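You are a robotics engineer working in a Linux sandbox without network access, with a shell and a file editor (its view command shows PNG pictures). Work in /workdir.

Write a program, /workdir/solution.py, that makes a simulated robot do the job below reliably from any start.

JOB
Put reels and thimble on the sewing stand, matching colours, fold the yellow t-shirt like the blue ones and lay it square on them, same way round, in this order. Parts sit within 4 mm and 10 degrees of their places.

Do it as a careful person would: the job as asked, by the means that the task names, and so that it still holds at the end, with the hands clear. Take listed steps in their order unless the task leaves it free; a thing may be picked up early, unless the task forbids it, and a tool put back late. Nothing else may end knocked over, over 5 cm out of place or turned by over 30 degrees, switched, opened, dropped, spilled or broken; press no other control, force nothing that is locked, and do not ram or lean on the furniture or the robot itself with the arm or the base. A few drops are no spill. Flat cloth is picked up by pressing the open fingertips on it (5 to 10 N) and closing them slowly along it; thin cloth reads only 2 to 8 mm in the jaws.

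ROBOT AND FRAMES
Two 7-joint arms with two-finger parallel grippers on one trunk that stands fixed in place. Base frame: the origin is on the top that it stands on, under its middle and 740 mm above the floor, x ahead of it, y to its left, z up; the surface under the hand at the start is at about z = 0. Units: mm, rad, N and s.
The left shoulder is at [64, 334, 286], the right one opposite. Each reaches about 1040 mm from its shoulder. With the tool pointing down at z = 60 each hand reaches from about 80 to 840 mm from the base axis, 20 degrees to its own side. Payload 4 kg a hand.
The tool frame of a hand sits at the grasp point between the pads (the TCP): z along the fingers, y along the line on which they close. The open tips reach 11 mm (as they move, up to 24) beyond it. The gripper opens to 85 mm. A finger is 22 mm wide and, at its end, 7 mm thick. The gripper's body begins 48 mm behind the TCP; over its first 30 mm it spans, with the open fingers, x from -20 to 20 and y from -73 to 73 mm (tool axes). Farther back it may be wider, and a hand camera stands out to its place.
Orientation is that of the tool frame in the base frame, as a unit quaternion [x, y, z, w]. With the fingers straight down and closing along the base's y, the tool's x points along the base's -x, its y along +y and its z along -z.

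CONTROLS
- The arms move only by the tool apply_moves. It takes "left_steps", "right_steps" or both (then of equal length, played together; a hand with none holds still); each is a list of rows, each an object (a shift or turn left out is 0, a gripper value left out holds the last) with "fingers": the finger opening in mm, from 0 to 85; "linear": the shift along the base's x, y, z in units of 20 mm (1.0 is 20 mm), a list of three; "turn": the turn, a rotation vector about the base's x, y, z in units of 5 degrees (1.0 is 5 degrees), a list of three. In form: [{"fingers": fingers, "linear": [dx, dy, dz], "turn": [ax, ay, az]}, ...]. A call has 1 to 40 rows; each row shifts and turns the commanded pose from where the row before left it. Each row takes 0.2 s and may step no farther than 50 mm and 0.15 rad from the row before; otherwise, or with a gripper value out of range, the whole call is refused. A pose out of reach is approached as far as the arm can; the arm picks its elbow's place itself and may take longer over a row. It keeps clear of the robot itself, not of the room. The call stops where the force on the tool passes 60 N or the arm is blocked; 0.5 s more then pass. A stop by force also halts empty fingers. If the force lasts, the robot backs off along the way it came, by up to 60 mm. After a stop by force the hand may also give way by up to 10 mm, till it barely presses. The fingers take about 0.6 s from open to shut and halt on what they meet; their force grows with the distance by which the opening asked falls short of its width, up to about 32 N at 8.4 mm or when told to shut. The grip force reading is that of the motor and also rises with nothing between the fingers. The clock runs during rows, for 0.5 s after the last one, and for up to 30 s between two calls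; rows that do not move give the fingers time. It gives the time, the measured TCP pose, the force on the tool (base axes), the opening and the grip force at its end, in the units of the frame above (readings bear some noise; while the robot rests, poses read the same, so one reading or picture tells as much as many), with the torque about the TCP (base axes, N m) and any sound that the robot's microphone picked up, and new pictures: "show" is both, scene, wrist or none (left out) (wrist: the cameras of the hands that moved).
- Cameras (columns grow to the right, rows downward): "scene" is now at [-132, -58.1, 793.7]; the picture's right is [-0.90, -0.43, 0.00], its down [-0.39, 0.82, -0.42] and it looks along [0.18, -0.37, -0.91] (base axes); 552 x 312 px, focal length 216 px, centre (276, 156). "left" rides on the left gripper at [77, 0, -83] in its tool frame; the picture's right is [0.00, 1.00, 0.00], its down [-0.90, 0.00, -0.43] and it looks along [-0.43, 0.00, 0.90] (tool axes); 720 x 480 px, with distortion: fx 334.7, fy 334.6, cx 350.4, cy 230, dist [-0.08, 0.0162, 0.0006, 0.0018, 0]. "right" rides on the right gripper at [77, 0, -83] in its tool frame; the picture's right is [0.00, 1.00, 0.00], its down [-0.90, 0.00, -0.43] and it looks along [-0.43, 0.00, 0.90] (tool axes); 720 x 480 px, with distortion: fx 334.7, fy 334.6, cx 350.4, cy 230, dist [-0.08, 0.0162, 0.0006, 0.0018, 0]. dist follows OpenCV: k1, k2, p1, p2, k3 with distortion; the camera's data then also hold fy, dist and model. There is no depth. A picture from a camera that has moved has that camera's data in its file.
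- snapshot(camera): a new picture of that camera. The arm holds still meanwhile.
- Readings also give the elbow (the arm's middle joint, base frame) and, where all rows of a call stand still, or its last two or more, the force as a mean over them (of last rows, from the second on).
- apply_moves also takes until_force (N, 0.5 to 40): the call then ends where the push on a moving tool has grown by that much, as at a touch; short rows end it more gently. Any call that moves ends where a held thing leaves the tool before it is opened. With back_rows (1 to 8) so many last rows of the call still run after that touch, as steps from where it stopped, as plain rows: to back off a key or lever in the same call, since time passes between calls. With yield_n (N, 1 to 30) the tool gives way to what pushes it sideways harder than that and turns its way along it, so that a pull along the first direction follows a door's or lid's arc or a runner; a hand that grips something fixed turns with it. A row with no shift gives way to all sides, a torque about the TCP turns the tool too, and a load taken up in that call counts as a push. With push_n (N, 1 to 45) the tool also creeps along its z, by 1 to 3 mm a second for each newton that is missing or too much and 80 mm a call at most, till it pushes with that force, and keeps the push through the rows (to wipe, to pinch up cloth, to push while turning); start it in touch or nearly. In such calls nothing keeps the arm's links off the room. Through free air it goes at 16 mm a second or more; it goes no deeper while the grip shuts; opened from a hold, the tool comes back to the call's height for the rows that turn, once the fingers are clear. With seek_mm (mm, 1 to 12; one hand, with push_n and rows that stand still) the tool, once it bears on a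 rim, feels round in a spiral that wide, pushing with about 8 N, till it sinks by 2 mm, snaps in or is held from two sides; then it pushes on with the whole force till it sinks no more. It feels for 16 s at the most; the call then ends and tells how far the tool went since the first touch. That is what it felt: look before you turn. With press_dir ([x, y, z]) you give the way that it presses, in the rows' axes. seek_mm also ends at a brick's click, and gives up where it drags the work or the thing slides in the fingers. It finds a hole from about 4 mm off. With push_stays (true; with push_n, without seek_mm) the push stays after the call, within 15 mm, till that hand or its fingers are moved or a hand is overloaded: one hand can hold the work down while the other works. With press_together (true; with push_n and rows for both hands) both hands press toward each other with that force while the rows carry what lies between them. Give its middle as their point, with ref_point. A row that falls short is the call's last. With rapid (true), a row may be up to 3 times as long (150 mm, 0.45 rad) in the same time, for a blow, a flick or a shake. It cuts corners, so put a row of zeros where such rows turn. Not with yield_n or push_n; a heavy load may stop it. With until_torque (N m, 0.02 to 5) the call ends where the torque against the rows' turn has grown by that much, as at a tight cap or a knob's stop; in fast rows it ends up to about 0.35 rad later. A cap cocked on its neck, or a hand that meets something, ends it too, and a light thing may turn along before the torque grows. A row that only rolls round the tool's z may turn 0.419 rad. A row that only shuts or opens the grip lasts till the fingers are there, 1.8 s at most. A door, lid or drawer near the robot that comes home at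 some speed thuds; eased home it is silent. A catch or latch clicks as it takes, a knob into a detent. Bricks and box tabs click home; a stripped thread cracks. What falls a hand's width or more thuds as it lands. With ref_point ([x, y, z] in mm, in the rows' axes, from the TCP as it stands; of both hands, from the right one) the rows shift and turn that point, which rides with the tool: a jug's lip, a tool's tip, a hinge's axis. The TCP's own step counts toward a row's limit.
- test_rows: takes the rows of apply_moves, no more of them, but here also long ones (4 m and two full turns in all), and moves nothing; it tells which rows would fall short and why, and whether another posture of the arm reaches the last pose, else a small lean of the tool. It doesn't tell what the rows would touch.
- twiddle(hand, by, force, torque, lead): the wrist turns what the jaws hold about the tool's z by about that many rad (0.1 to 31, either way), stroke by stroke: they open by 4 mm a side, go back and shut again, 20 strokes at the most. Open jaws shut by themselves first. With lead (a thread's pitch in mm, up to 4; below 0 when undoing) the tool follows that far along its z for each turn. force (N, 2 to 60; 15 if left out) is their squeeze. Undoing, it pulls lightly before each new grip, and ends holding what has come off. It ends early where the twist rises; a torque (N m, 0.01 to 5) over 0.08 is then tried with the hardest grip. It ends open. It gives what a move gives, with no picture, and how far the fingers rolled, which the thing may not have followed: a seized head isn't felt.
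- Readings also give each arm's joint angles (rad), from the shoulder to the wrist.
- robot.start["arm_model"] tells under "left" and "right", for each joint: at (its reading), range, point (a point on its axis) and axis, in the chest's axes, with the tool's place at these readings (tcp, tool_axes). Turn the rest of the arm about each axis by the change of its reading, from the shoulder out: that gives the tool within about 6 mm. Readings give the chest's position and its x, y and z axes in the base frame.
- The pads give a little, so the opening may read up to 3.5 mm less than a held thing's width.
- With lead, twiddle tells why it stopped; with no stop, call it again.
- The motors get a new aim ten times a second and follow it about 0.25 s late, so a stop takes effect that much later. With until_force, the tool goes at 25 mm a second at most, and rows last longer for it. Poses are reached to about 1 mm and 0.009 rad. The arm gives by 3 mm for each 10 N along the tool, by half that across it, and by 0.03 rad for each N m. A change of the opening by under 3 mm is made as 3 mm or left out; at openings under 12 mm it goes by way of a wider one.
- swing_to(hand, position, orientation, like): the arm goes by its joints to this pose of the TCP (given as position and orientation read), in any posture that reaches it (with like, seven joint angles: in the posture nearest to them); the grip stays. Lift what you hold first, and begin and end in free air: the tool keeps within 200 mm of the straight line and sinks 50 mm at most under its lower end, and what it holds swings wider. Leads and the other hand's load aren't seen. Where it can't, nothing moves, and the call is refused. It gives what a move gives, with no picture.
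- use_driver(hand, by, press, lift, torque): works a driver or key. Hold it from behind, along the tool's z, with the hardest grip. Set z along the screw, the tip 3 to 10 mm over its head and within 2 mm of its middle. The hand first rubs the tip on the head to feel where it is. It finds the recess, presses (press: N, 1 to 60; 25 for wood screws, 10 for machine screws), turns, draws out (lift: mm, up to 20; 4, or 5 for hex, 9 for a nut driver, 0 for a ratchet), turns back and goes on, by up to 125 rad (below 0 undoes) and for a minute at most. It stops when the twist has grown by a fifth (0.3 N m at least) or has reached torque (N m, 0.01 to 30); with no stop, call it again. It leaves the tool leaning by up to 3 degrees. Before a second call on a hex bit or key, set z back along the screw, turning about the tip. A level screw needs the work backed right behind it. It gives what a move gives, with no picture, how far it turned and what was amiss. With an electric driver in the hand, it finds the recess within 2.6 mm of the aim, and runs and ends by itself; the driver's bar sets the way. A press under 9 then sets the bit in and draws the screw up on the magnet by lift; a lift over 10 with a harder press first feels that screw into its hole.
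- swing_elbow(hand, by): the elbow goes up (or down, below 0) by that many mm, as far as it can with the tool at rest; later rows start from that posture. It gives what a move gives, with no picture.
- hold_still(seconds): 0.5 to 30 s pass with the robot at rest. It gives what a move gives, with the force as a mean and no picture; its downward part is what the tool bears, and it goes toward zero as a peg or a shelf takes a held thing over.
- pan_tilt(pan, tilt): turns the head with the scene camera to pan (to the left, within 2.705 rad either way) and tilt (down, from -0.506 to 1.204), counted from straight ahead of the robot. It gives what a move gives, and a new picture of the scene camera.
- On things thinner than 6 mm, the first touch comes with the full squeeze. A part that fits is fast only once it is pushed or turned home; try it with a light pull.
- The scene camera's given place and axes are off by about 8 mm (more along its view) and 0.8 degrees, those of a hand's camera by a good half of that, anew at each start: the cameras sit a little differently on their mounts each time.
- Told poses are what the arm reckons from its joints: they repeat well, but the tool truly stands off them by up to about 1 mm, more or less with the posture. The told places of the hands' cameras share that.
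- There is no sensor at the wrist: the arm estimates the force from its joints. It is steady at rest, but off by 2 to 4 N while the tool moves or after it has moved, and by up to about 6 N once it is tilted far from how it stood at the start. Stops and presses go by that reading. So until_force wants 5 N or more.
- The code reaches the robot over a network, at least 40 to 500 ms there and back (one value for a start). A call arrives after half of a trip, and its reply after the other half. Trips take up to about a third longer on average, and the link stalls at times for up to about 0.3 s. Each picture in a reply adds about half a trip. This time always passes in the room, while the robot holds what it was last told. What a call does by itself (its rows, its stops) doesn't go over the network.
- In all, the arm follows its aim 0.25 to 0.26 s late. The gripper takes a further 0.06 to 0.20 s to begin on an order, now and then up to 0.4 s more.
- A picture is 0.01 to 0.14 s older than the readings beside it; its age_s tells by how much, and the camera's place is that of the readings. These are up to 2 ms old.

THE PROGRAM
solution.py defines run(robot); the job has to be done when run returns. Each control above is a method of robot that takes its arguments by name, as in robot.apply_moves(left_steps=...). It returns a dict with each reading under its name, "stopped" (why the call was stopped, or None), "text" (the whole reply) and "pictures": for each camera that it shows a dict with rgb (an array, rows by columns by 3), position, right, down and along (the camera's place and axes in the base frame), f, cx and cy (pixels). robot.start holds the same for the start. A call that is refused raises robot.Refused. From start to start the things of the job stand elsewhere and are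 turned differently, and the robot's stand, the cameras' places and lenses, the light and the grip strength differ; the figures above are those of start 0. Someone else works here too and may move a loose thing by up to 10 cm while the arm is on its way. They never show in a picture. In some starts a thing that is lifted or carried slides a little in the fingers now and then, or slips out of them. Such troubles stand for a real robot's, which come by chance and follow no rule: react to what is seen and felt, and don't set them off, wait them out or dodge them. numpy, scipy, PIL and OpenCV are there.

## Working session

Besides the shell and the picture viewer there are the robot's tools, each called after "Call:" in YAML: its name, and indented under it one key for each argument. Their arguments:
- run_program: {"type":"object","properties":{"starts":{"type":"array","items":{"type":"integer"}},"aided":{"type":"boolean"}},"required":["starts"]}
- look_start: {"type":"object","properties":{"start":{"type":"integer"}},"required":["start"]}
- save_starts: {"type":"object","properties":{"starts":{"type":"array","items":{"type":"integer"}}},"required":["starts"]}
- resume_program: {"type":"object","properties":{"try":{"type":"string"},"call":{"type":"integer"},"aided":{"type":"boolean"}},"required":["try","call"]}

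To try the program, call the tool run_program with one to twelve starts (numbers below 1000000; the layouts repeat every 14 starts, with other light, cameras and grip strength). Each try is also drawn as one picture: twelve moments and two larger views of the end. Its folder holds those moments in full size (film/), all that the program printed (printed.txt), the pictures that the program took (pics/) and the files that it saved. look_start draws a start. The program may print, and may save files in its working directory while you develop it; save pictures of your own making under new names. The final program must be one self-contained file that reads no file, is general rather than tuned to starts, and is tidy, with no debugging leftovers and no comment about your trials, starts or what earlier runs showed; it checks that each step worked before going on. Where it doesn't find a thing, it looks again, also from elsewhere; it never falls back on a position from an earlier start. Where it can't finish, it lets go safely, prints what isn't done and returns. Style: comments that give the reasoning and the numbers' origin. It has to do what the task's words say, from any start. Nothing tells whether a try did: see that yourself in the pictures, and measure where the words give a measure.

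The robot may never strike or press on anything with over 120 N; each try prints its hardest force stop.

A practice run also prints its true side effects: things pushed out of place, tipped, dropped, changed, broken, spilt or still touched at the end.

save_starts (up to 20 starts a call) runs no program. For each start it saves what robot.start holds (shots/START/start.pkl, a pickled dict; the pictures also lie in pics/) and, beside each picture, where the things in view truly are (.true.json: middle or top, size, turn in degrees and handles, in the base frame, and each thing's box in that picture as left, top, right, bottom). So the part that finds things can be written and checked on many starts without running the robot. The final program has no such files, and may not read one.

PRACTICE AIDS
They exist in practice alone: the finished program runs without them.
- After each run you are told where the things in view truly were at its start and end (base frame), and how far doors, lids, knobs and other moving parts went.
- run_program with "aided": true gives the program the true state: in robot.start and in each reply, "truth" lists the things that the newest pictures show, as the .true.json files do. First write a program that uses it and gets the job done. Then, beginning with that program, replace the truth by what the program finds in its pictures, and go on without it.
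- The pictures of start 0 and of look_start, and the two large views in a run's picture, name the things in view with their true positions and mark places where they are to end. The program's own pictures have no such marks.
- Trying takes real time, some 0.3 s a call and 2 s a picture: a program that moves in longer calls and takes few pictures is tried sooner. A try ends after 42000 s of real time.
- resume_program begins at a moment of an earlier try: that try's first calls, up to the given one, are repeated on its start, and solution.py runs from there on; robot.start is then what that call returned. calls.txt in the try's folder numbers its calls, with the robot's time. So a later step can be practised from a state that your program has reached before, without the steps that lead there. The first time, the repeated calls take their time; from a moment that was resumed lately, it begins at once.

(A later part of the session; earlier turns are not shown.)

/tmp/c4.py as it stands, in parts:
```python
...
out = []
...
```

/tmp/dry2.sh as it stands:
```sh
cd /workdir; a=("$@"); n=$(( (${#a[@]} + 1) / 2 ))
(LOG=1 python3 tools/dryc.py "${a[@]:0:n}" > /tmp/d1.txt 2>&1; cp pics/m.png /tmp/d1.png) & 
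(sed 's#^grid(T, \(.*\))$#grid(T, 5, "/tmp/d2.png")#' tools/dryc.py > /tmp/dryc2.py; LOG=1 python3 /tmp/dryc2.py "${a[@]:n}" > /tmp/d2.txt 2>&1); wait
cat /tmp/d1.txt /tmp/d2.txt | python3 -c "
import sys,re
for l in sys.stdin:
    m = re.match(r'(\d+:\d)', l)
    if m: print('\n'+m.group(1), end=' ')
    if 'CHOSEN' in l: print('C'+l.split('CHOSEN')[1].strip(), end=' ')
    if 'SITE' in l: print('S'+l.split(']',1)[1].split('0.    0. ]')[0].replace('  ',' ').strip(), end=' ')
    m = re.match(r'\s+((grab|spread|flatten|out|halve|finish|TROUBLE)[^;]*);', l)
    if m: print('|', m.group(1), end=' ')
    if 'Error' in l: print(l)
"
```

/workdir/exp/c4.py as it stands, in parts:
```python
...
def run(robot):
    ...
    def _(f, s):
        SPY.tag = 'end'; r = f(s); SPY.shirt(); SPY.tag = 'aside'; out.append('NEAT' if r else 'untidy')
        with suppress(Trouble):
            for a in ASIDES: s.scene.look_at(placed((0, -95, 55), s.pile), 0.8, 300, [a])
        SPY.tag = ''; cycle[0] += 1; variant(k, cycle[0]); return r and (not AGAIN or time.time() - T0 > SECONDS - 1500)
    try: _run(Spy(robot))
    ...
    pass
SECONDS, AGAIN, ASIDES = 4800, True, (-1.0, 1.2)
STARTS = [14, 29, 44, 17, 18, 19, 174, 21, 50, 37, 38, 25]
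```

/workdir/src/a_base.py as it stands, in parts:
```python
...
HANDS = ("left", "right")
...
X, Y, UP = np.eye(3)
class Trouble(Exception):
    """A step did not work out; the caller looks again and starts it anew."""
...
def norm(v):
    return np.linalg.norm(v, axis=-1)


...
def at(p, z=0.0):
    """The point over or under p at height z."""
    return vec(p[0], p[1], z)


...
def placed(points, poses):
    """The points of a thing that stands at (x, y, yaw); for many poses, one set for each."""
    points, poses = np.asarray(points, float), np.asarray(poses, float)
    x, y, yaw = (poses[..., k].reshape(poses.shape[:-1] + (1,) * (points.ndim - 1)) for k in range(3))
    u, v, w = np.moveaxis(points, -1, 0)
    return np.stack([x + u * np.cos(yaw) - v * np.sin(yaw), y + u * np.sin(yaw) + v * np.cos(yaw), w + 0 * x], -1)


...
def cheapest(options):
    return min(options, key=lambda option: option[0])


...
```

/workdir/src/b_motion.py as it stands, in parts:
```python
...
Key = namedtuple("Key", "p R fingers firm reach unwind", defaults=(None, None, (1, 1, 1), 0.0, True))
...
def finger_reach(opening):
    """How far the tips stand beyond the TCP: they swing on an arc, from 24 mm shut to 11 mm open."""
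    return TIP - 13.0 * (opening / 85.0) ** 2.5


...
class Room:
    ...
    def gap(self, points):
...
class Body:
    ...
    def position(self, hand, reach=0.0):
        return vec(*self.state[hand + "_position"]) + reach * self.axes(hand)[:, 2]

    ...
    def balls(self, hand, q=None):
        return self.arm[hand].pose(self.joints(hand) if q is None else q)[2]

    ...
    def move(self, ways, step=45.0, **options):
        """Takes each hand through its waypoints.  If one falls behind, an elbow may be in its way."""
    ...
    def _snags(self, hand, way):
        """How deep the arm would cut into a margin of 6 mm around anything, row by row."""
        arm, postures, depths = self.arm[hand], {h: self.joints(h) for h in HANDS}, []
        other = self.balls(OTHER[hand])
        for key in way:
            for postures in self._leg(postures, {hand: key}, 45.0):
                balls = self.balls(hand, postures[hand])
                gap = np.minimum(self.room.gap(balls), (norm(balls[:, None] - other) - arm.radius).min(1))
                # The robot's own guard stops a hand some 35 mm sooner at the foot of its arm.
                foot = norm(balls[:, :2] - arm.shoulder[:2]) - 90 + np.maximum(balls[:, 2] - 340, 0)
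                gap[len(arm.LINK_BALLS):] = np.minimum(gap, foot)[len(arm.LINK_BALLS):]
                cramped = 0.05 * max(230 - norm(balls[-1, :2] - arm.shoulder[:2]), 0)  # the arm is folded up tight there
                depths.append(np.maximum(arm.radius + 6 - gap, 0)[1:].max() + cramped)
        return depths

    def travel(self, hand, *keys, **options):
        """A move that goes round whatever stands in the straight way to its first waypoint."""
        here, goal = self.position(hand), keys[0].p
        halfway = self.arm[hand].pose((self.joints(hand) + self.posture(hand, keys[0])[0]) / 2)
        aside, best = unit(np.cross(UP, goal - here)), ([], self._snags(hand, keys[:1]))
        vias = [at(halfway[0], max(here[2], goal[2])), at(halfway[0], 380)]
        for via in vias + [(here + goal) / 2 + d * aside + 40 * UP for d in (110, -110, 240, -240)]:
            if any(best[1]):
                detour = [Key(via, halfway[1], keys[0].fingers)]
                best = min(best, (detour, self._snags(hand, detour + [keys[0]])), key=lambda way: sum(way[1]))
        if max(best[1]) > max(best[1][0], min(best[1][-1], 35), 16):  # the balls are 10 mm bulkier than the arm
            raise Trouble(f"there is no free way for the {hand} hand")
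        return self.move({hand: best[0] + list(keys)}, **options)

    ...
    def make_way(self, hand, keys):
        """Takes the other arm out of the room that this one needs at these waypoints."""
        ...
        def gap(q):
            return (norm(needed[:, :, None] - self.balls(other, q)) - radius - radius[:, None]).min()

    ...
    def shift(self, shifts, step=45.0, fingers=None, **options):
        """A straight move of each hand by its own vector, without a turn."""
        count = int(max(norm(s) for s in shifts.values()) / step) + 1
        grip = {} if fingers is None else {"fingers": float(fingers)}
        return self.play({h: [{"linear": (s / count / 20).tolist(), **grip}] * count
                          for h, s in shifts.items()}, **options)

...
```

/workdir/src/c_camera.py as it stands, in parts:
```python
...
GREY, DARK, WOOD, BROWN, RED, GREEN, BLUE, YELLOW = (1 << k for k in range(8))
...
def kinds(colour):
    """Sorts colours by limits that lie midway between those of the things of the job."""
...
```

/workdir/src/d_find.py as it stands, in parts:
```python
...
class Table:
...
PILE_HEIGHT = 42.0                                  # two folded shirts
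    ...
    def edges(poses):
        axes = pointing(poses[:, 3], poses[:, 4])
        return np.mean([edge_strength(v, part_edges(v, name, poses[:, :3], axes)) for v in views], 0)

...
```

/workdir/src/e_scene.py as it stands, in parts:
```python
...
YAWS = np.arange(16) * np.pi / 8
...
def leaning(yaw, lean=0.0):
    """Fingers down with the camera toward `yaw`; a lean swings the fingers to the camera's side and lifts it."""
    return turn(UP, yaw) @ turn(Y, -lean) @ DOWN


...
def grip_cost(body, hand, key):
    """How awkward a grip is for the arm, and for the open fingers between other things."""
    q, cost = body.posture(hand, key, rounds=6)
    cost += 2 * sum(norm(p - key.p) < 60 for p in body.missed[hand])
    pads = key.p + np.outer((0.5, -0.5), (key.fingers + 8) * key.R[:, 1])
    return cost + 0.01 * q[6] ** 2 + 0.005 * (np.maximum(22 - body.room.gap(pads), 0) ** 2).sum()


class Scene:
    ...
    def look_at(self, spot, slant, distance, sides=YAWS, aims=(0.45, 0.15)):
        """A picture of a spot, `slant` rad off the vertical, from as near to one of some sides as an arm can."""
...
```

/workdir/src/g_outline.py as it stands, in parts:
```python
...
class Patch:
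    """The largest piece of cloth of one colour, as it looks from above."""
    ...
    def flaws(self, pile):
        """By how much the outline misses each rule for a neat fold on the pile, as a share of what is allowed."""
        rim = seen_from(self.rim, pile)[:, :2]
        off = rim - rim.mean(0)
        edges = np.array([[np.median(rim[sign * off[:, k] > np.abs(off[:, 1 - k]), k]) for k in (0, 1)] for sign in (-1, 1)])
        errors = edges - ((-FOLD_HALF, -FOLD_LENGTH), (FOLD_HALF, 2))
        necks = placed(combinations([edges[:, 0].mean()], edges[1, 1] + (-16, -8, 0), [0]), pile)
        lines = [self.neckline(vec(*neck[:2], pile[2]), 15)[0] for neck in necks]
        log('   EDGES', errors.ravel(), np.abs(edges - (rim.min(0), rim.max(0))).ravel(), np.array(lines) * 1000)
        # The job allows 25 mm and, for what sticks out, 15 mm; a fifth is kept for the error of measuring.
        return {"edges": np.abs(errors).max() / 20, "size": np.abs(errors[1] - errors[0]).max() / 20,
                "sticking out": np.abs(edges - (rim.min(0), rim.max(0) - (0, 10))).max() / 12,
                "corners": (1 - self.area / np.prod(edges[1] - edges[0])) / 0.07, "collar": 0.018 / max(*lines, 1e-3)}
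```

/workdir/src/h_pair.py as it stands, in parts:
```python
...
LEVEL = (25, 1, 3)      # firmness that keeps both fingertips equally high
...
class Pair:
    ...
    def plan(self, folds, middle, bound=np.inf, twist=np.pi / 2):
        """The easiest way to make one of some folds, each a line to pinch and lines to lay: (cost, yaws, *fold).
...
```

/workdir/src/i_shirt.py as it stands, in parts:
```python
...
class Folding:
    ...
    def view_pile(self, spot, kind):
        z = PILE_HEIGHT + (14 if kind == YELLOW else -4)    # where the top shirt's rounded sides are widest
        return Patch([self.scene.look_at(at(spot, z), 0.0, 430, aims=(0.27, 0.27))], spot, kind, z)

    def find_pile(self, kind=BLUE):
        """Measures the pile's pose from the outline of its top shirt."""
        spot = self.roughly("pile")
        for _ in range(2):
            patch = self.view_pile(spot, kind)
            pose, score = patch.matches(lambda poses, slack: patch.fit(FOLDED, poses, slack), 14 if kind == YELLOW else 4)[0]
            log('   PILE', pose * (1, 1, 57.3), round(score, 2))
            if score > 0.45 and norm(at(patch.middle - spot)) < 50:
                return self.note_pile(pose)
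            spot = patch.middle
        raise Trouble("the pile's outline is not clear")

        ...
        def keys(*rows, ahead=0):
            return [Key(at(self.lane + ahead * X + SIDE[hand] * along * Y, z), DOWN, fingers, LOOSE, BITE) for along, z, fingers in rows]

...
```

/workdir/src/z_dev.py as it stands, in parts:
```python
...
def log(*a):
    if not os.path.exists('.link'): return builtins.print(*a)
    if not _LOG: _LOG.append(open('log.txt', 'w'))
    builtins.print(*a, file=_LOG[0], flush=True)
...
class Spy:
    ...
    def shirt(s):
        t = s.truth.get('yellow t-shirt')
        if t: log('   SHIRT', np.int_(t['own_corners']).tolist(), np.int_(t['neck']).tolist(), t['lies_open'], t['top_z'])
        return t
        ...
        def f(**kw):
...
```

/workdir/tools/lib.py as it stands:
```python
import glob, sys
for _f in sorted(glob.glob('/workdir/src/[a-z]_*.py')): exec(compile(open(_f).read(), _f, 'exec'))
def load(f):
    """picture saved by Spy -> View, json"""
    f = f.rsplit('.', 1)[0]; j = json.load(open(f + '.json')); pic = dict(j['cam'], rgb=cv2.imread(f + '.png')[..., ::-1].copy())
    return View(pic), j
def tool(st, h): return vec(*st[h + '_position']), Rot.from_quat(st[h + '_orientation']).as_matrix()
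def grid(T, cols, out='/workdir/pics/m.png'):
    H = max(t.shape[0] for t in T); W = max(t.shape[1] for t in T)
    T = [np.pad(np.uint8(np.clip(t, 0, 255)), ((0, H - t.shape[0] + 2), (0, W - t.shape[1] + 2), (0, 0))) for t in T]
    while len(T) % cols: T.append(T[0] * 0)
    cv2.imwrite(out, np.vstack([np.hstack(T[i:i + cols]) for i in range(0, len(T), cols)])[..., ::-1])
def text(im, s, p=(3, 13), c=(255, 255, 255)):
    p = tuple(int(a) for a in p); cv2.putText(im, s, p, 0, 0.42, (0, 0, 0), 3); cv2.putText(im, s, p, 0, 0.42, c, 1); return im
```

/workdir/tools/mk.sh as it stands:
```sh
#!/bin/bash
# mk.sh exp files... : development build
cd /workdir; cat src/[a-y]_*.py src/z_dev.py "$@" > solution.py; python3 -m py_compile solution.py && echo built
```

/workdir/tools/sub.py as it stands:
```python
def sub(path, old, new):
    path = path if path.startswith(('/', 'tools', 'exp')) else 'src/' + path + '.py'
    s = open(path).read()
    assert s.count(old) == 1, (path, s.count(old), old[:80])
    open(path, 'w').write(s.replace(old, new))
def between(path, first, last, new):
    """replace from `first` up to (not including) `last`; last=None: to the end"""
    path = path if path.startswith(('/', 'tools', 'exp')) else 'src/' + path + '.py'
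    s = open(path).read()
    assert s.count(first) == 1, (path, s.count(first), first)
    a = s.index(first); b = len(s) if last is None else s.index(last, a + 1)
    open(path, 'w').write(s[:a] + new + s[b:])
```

```bash
cd /workdir && python3 - <<'E'
exec(open('tools/sub.py').read())
sub('b_motion', "gap = np.minimum(self.room.gap(balls), (norm(balls[:, None] - other) - arm.radius).min(1))",
    "gap = np.minimum(self.room.gap(balls), (norm(balls[:, None] - other) - arm.berth).min(1))")
sub('b_motion', """            raise Trouble(f"there is no free way for the {hand} hand")""",
    """            self.missed[hand].append(keys[-1].p)
            raise Trouble(f"there is no free way for the {hand} hand")""")
E
(python3 tools/drys.py 5:0 5:1 5:2 5:3 5:4 10:0 10:1 10:2 11:0 11:2 > /tmp/s1.txt 2>&1 &  python3 tools/drys.py 0:2 1:2 2:2 3:2 4:2 6:2 7:2 8:2 9:2 13:2 > /tmp/s2.txt 2>&1; wait); cat /tmp/s1.txt /tmp/s2.txt | cut -c1-700;  LOG=1 python3 tools/drys.py 5:0 | cut -c1-200 | grep seat
```

```text
5:0 [] 106 cpu 19 [] 0  ROOM -10 r6@-50,-54,497
5:1 [] 108 cpu 18 [] 0  ROOM -27 r6@-80,-48,500
5:2 [] 104 cpu 19 [] 0  ROOM -12 r6@-49,-51,496
5:3 [] 101 cpu 17 [] 0  ROOM -23 r6@-82,-52,501
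5:4 [] 102 cpu 17 [] 0  ROOM -10 r6@-50,-55,497
10:0 [] 115 cpu 18 [] 0  ROOM -0 l15@80,-249,250  ROOM -0 l4@-24,15,544  ROOM -0 l4@-24,15,544  ROOM -10 l4@-27,-1,516  ROOM -10 l4@-27,-1,516  ROOM -5 l4@-26,8,532
10:1 [] 108 cpu 18 [] 0  ROOM -10 l15@70,-258,252
10:2 [] 109 cpu 17 [] 0
11:0 [] 88 cpu 20 [] 0
11:2 [] 86 cpu 20 [] 0
0:2 [] 91 cpu 20 [] 0
1:2 [] 79 cpu 17 [] 0
2:2 [] 84 cpu 19 [] 0
3:2 [] 100 cpu 20 [] 0
4:2 [] 80 cpu 16 [] 0
6:2 [] 78 cpu 15 [] 0
7:2 [] 86 cpu 19 [] 0
8:2 [] 86 cpu 16 [] 0
9:2 [] 89 cpu 20 [] 0
13:2 [] 86 cpu 18 [] 0
apply seat 8 17 [11,-154,109] [1.4,0.7,-0.4,1.6,0.3,0.9,-0.8] [507,-374,379] [0.1,0.3,0.3,1.2,-0.1,1.6,0.1] 
apply seat 3 33 [95,-161,109] [1.2,0.7,-0.4,1.6,0.3,0.9,-0.6] [507,-374,379] [0.1,0.3,0.3,1.2,-0.1,1.6,0.1] 
apply seat 7 49 [58,-114,109] [1.2,0.6,-0.5,1.8,0.4,0.8,-0.4] [507,-374,379] [0.1,0.3,0.3,1.2,-0.1,1.6,0.1] 
apply seat 10 68 [197,-155,142] [1.2,0.6,-0.2,1.5,0.1,1.0,1.0] [507,-374,379] [0.1,0.3,0.3,1.2,-0.1,1.6,0.1] 
apply seat 9 71 [49,-200,109] [1.3,0.7,-0.4,1.5,0.4,0.9,1.6] [507,-374,379] [0.1,0.3,0.3,1.2,-0.1,1.6,0.1] 
apply seat 7 91 [53,-157,109] [1.5,0.6,-0.1,1.6,0.0,0.9,0.3] [507,-374,379] [0.1,0.4,0.3,1.2,-0.1,1.6,0.1] 
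```

```bash
cd /workdir && grep -l "NEAT" runs/022_start*/printed.txt; for f in runs/022_start*/printed.txt; do echo $f $(cat $f | cut -c1-300); done; cat tools/ends.py; grep -h -A3 "EDGES" runs/022_start*/log.txt | cut -c1-200 | grep -v "^#" | head -60
```

```text
runs/022_start174/printed.txt
runs/022_start25/printed.txt
runs/022_start44/printed.txt
runs/022_start14/printed.txt 0 492 4814 [] gr5 sp18 fl34 sp35 ha50 sp63 fl77 TimeUp
runs/022_start17/printed.txt 3 514 4864 [] gr7 sp24 fl39 ha51 sp63 fl74 ha79 TimeUp
runs/022_start174/printed.txt 6 419 3909 [] gr5 sp18 fl32 ha45 fi55 NEAT pu65 []
runs/022_start18/printed.txt 4 463 4804 [] gr5 sp24 sp57 sp67 TimeUp
runs/022_start19/printed.txt 5 662 4818 [] pu8 gr8 sp19 fl33 sp35 ha50 !the right hand did not get where it shou gr68 sp73 TimeUp
runs/022_start21/printed.txt 7 452 4814 [] gr5 sp24 sp64 TimeUp
runs/022_start25/printed.txt 11 561 4332 [] gr6 sp20 fl35 sp36 ha53 fi62 NEAT pu72 []
runs/022_start29/printed.txt 1 410 4912 [] gr4 sp31 fl47 sp59 fl67 sp74 fl80 TimeUp
runs/022_start37/printed.txt 9 544 4855 [] gr6 sp20 fl53 sp55 fl66 ha71 sp77 TimeUp
runs/022_start38/printed.txt 10 978 4838 ['thimble'] pu13 gr14 sp26 fl43 ha56 !the right hand did not get where it shou gr69 sp76 TimeUp
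runs/022_start44/printed.txt 2 507 4769 [] gr4 sp18 fl34 sp36 fl53 sp54 ha66 fi71 NEAT pu79 []
runs/022_start50/printed.txt 8 548 4804 [] gr8 sp28 !the right elbow went up on the far side gr48 sp63 sp73 TimeUp
"""ends.py run starts... : the last fold from above (with the pile's outline) and from the side"""
import sys; A = sys.argv[1:]
exec(open('/workdir/tools/ortho.py').read().split("if __name__")[0]); T = []
for s in A[1:]:
    for r in replay(f'/workdir/runs/{A[0]}_start{s}'):
        if r[2] not in os.environ.get('TAGS', 'end,aside').split(',') or r[1] == 'scene': continue
        v = getview(r); t = r[3]['truth']['folded blue t-shirt']; c = vec(*t['centre'][:2], 55); yaw = np.radians(t['yaw'])
        if r[2] == 'aside': T.append(cv2.resize(zoom(v, c, half=190, k=1, label=s), (380, 380))); continue
        P = placed(combinations(np.arange(190, -190, -1), np.arange(-190, 190), [58])[:, [1, 0, 2]].reshape(380, 380, 3), (*c[:2], yaw))
        im = np.uint8(np.clip(sample(v.rgb, v.project(P)) * 150 / np.median(v.rgb[np.abs(v.colour).max(2) < .1]), 0, 255))
        cv2.rectangle(im, (190 - 91, 190 - 110), (190 + 91, 190 + 110), (255, 0, 0)); y = r[3]['truth'].get('yellow t-shirt', {})
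        T.append(text(im, f"{s} #{r[3]['call']} top {y.get('top_z')}"))
grid(T, int(os.environ.get('COLS', 3)))
   EDGES [-1.2  2.4  4.1  9.1] [1.4 6.3 2.5 7.6] [15.9 36.1  9.  15.3 10.8 10.1  2.2  6.9  7.6]
   NEAT {'edges': 0.45, 'size': 0.33, 'sticking out': 0.53, 'corners': -0.07, 'collar': 0.5}
   SHIRT [[186, 164, 51], [194, 220, 41], [216, 97, 43], [269, 156, 62]] [150, 146, 50] 0.28 86.0
--
   EDGES [ 6.3 -8.3  8.9 -0.9] [ 2.3  9.6  2.6 11.1] [ 1.7 24.7 15.5 14.4 45.4 43.9 13.3 44.9 42.7]
   NEAT {'edges': 0.44, 'size': 0.37, 'sticking out': 0.8, 'corners': -0.3, 'collar': 0.4}
   SHIRT [[136, 97, 43], [127, 106, 43], [212, 56, 52], [206, 132, 48]] [106, 103, 43] 0.27 87.0
--
   EDGES [  5.7 -16.2   6.7  -1.8] [ 2.1 11.   2.8  9.8] [ 5.7  5.9  8.9  6.6 40.3 44.3  3.2 48.9 49.4]
   NEAT {'edges': 0.81, 'size': 0.72, 'sticking out': 0.91, 'corners': -0.27, 'collar': 0.36}
   SHIRT [[245, 88, 46], [214, 72, 43], [301, 26, 55], [268, 118, 43]] [187, 59, 47] 0.28 96.0
```

```bash
cd /workdir && TAGS=end,aside COLS=3 python3 tools/ends.py 022 174 25 44 && echo ok
```

```text
ok
```

View /workdir/pics/m.png

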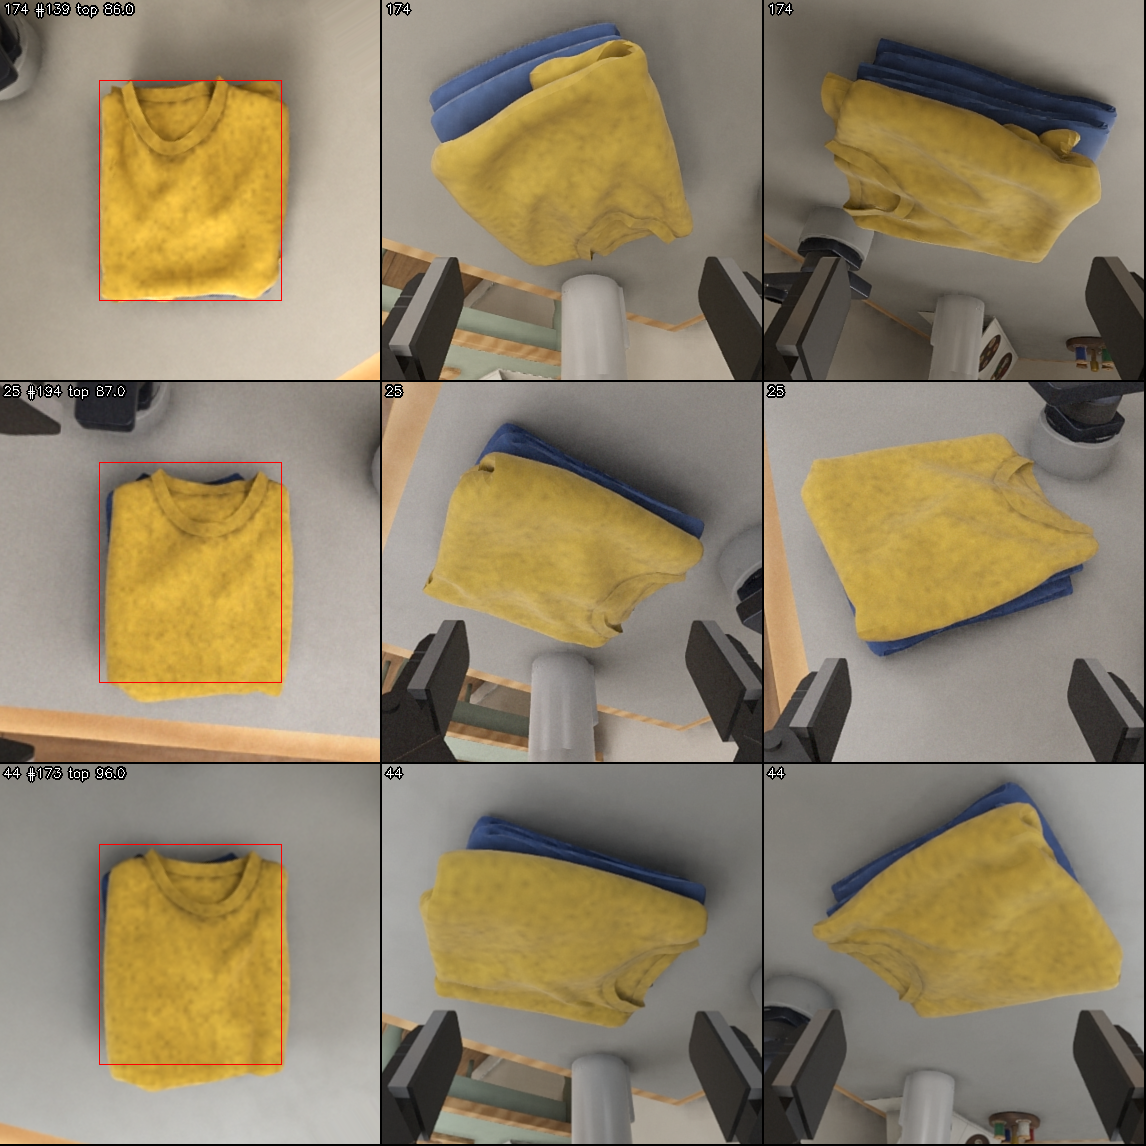

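```bash
cd /workdir && python3 - <<'E'
exec(open('tools/sub.py').read())
sub('i_shirt', "if score > 0.45 and", "if score > 0.3 and")
sub('g_outline', """                "corners": (1 - self.area / np.prod(edges[1] - edges[0])) / 0.07, "collar": 0.018 / max(*lines, 1e-3)}""",
"""                "corners": (1 - self.area / np.prod(edges[1] - edges[0])) / 0.07, "collar": 0.018 / max(*lines, 1e-3),
                "pile moved": np.count_nonzero(self.plan.kinds[self.depths < -12] == BLUE) * self.plan.cell ** 2 / 2800}""")
s = open('exp/c4.py').read()
s = s.replace("""        SPY.tag = ''; cycle[0] += 1;""", """        if r and PAT:
            with suppress(Trouble):
                b = s.body; z0 = SPY.truth['yellow t-shirt']['top_z']; log('   STAGE pat')
                opts = [[Key(placed((x, y, 105), s.pile), leaning(s.pile[2] + a), 60, LEVEL, finger_reach(60)) for x, y in ((-66, -150), (-66, -60), (66, -60), (66, -150))] for a in (0, np.pi)]
                _, h, keys = cheapest((sum(grip_cost(b, h, k) for k in keys), h, keys) for h in HANDS for keys in opts)
                b.make_way(h, keys); b.travel(h, keys[0]._replace(p=keys[0].p + 50 * UP))
                for key in keys:
                    b.move({h: key}); b.shift({h: -66 * UP}, step=5, until_force=12); b.shift({h: (key.p - b.position(h, key.reach))[2] * UP}, step=22)
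                SPY.tag = 'end'; r = f(s); SPY.shirt(); SPY.tag = 'aside'; out.append(f"pat {z0}>{SPY.truth['yellow t-shirt']['top_z']} {r}")
                for a in ASIDES: s.scene.look_at(placed((0, -95, 55), s.pile), 0.8, 300, [a])
        SPY.tag = ''; cycle[0] += 1;""").replace("(not AGAIN or", "(not AGAIN or n % 14 in (5, 10) or").replace("SECONDS - 1500", "SECONDS - 3000")
s = s[:s.index("SECONDS, AGAIN, ASIDES =")] + "SECONDS, AGAIN, ASIDES, PAT = 8400, True, (-1.0, 1.2), True\nSTARTS = [33, 52, 35, 64, 53, 28, 43, 31, 46, 51, 68, 69]\n"
open('exp/c5.py', 'w').write(s)
E
tools/mk.sh exp/c5.py; cat /tmp/n.py; python3 /tmp/n.py 022 174 25 44 | cut -c1-250
```

```text
built
import sys; A = sys.argv[1:]
exec(open('/workdir/tools/ortho.py').read().split("if __name__")[0]); import re
for s in A[1:]:
    d=f'/workdir/runs/{A[0]}_start{s}'
    for r in replay(d):
        if r[2]!='end' or r[1]=='scene': continue
        L=open(d+'/log.txt').read().split(f"#{r[3]['call']} pic")[0]
        pile=vec(*map(float,re.findall(r'PILE \[([^\]]*)\]',L)[-1].split()))/(1,1,57.3)
        p=Patch([getview(r)],placed((0,-100,0),pile),YELLOW,56); print(s,end=''); print('     ',{k: round(float(v), 2) for k, v in p.flaws(pile).items()})
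174   EDGES [-1.2  2.4  4.2  9.6] [1.4 7.  2.4 7.6] [17.6 30.7 10.4]
      {'edges': 0.48, 'size': 0.36, 'sticking out': 0.58, 'corners': -0.04, 'collar': 0.59, 'pile moved': 0.0}
25   EDGES [ 6.3 -7.9  9.3 -1.1] [ 2.4 11.1  2.1 11.8] [ 6.8 45.7 45. ]
      {'edges': 0.47, 'size': 0.34, 'sticking out': 0.92, 'corners': -0.3, 'collar': 0.39, 'pile moved': 0.0}
44   EDGES [  5.7 -15.7   6.6  -1.9] [ 2.1 11.9  2.9 10.4] [ 5.4 49.  47.7]
      {'edges': 0.79, 'size': 0.69, 'sticking out': 0.99, 'corners': -0.32, 'collar': 0.37, 'pile moved': 0.0}
```

```bash
cd /workdir && python3 - <<'E'
exec(open('tools/sub.py').read())
sub('i_shirt', """        z = PILE_HEIGHT + (14 if kind == YELLOW else -4)    # where the top shirt's rounded sides are widest
        return Patch([self.scene.look_at(at(spot, z), 0.0, 430, aims=(0.27, 0.27))], spot, kind, z)
""", """        \"\"\"The top shirt's outline, at the height where its rounded sides are widest.  The yellow
        one stands highest at its lower edge, so the camera goes nearly over that edge.\"\"\"
        z, slant, sides = (PILE_HEIGHT + 14, 0.18, [self.pile[2] - np.pi / 2]) if kind == YELLOW else (PILE_HEIGHT - 4, 0, YAWS)
        return Patch([self.scene.look_at(at(spot, z), slant, 430, sides, (0.27, 0.27))], spot, kind, z)
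""")
E
tools/mk.sh exp/c5.py; bash /tmp/dry2.sh 5:0 7:0 2:0 10:0 | cut -c1-600
```

```text
built

5:0 | out 20 | grab 49 S9.5 [162.5 171.5 105.  -0.2 240. | spread 75 C6 -0.89 S9.2 [162.5 -53.5 105.  0.2 196. | flatten 111 C13.1 [1.6 1.6] [342.5  51.5   0.2] | halve 132 C5.0 [ 1.6 -1.6] [273.9 -47.   -1.3] [267.8 457.   -1.4] | finish 184  ARMS 15 0/9  ARMS 15 2/6 | out 212 
7:0 | out 4 | grab 32 S5.6 [150.5 291.5 68.  0. 240. | spread 56 C6 -0.66 S6.5 [135.5 336.5 105.  0. 196. | flatten 92 C7.0 [1.6 1.6] [525.5 186.5   0.7] | halve 114 C6.6 [1.6 1.6] [405.5 190.   -0.9] [ 261.5 -161.5    1.8] | finish 163 | out 175 
2:0 | out 3 | grab 25 S1.5 [ 203.5 -291.5  25.   0.2 240.   0.   0. ] | spread 50 C3.3 -0.42 S1.9 [ 188.5 -306.5  25.   0.2 196.   0.   0. ] | flatten 75 C3.6 [-1.6 -1.6] [ 428.5 -171.5    0.7] | halve 94 C2.3 [ 1.6 -1.6] [ 411.6 -290.3    2.3] [308.7  -6.7   1.8] | finish 134 | out 137 
10:0 | out 28 | grab 53 S9.8 [170.5 171.5 105.  -0.2 240. | spread 79 C6 -0.89 S9.6 [170.5  6.5 105.  0. 196. | flatten 116 C16.5 [-1.6 -1.6] [350.5   6.5   0. ] | halve 136 C10.8 [-1.6 -1.6] [261.  -73.5   1.6] [227.1 458.2   1.2] | finish 189 | out 216 
```

```bash
cd /workdir && ls runs | tail -3 && tools/mk.sh exp/c5.py && tail -3 solution.py
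```

```text
024_start7
024_start8
024_start9
built
    pass
SECONDS, AGAIN, ASIDES, PAT = 8400, True, (-1.0, 1.2), True
STARTS = [33, 52, 35, 64, 53, 28, 43, 31, 46, 51, 68, 69]
```

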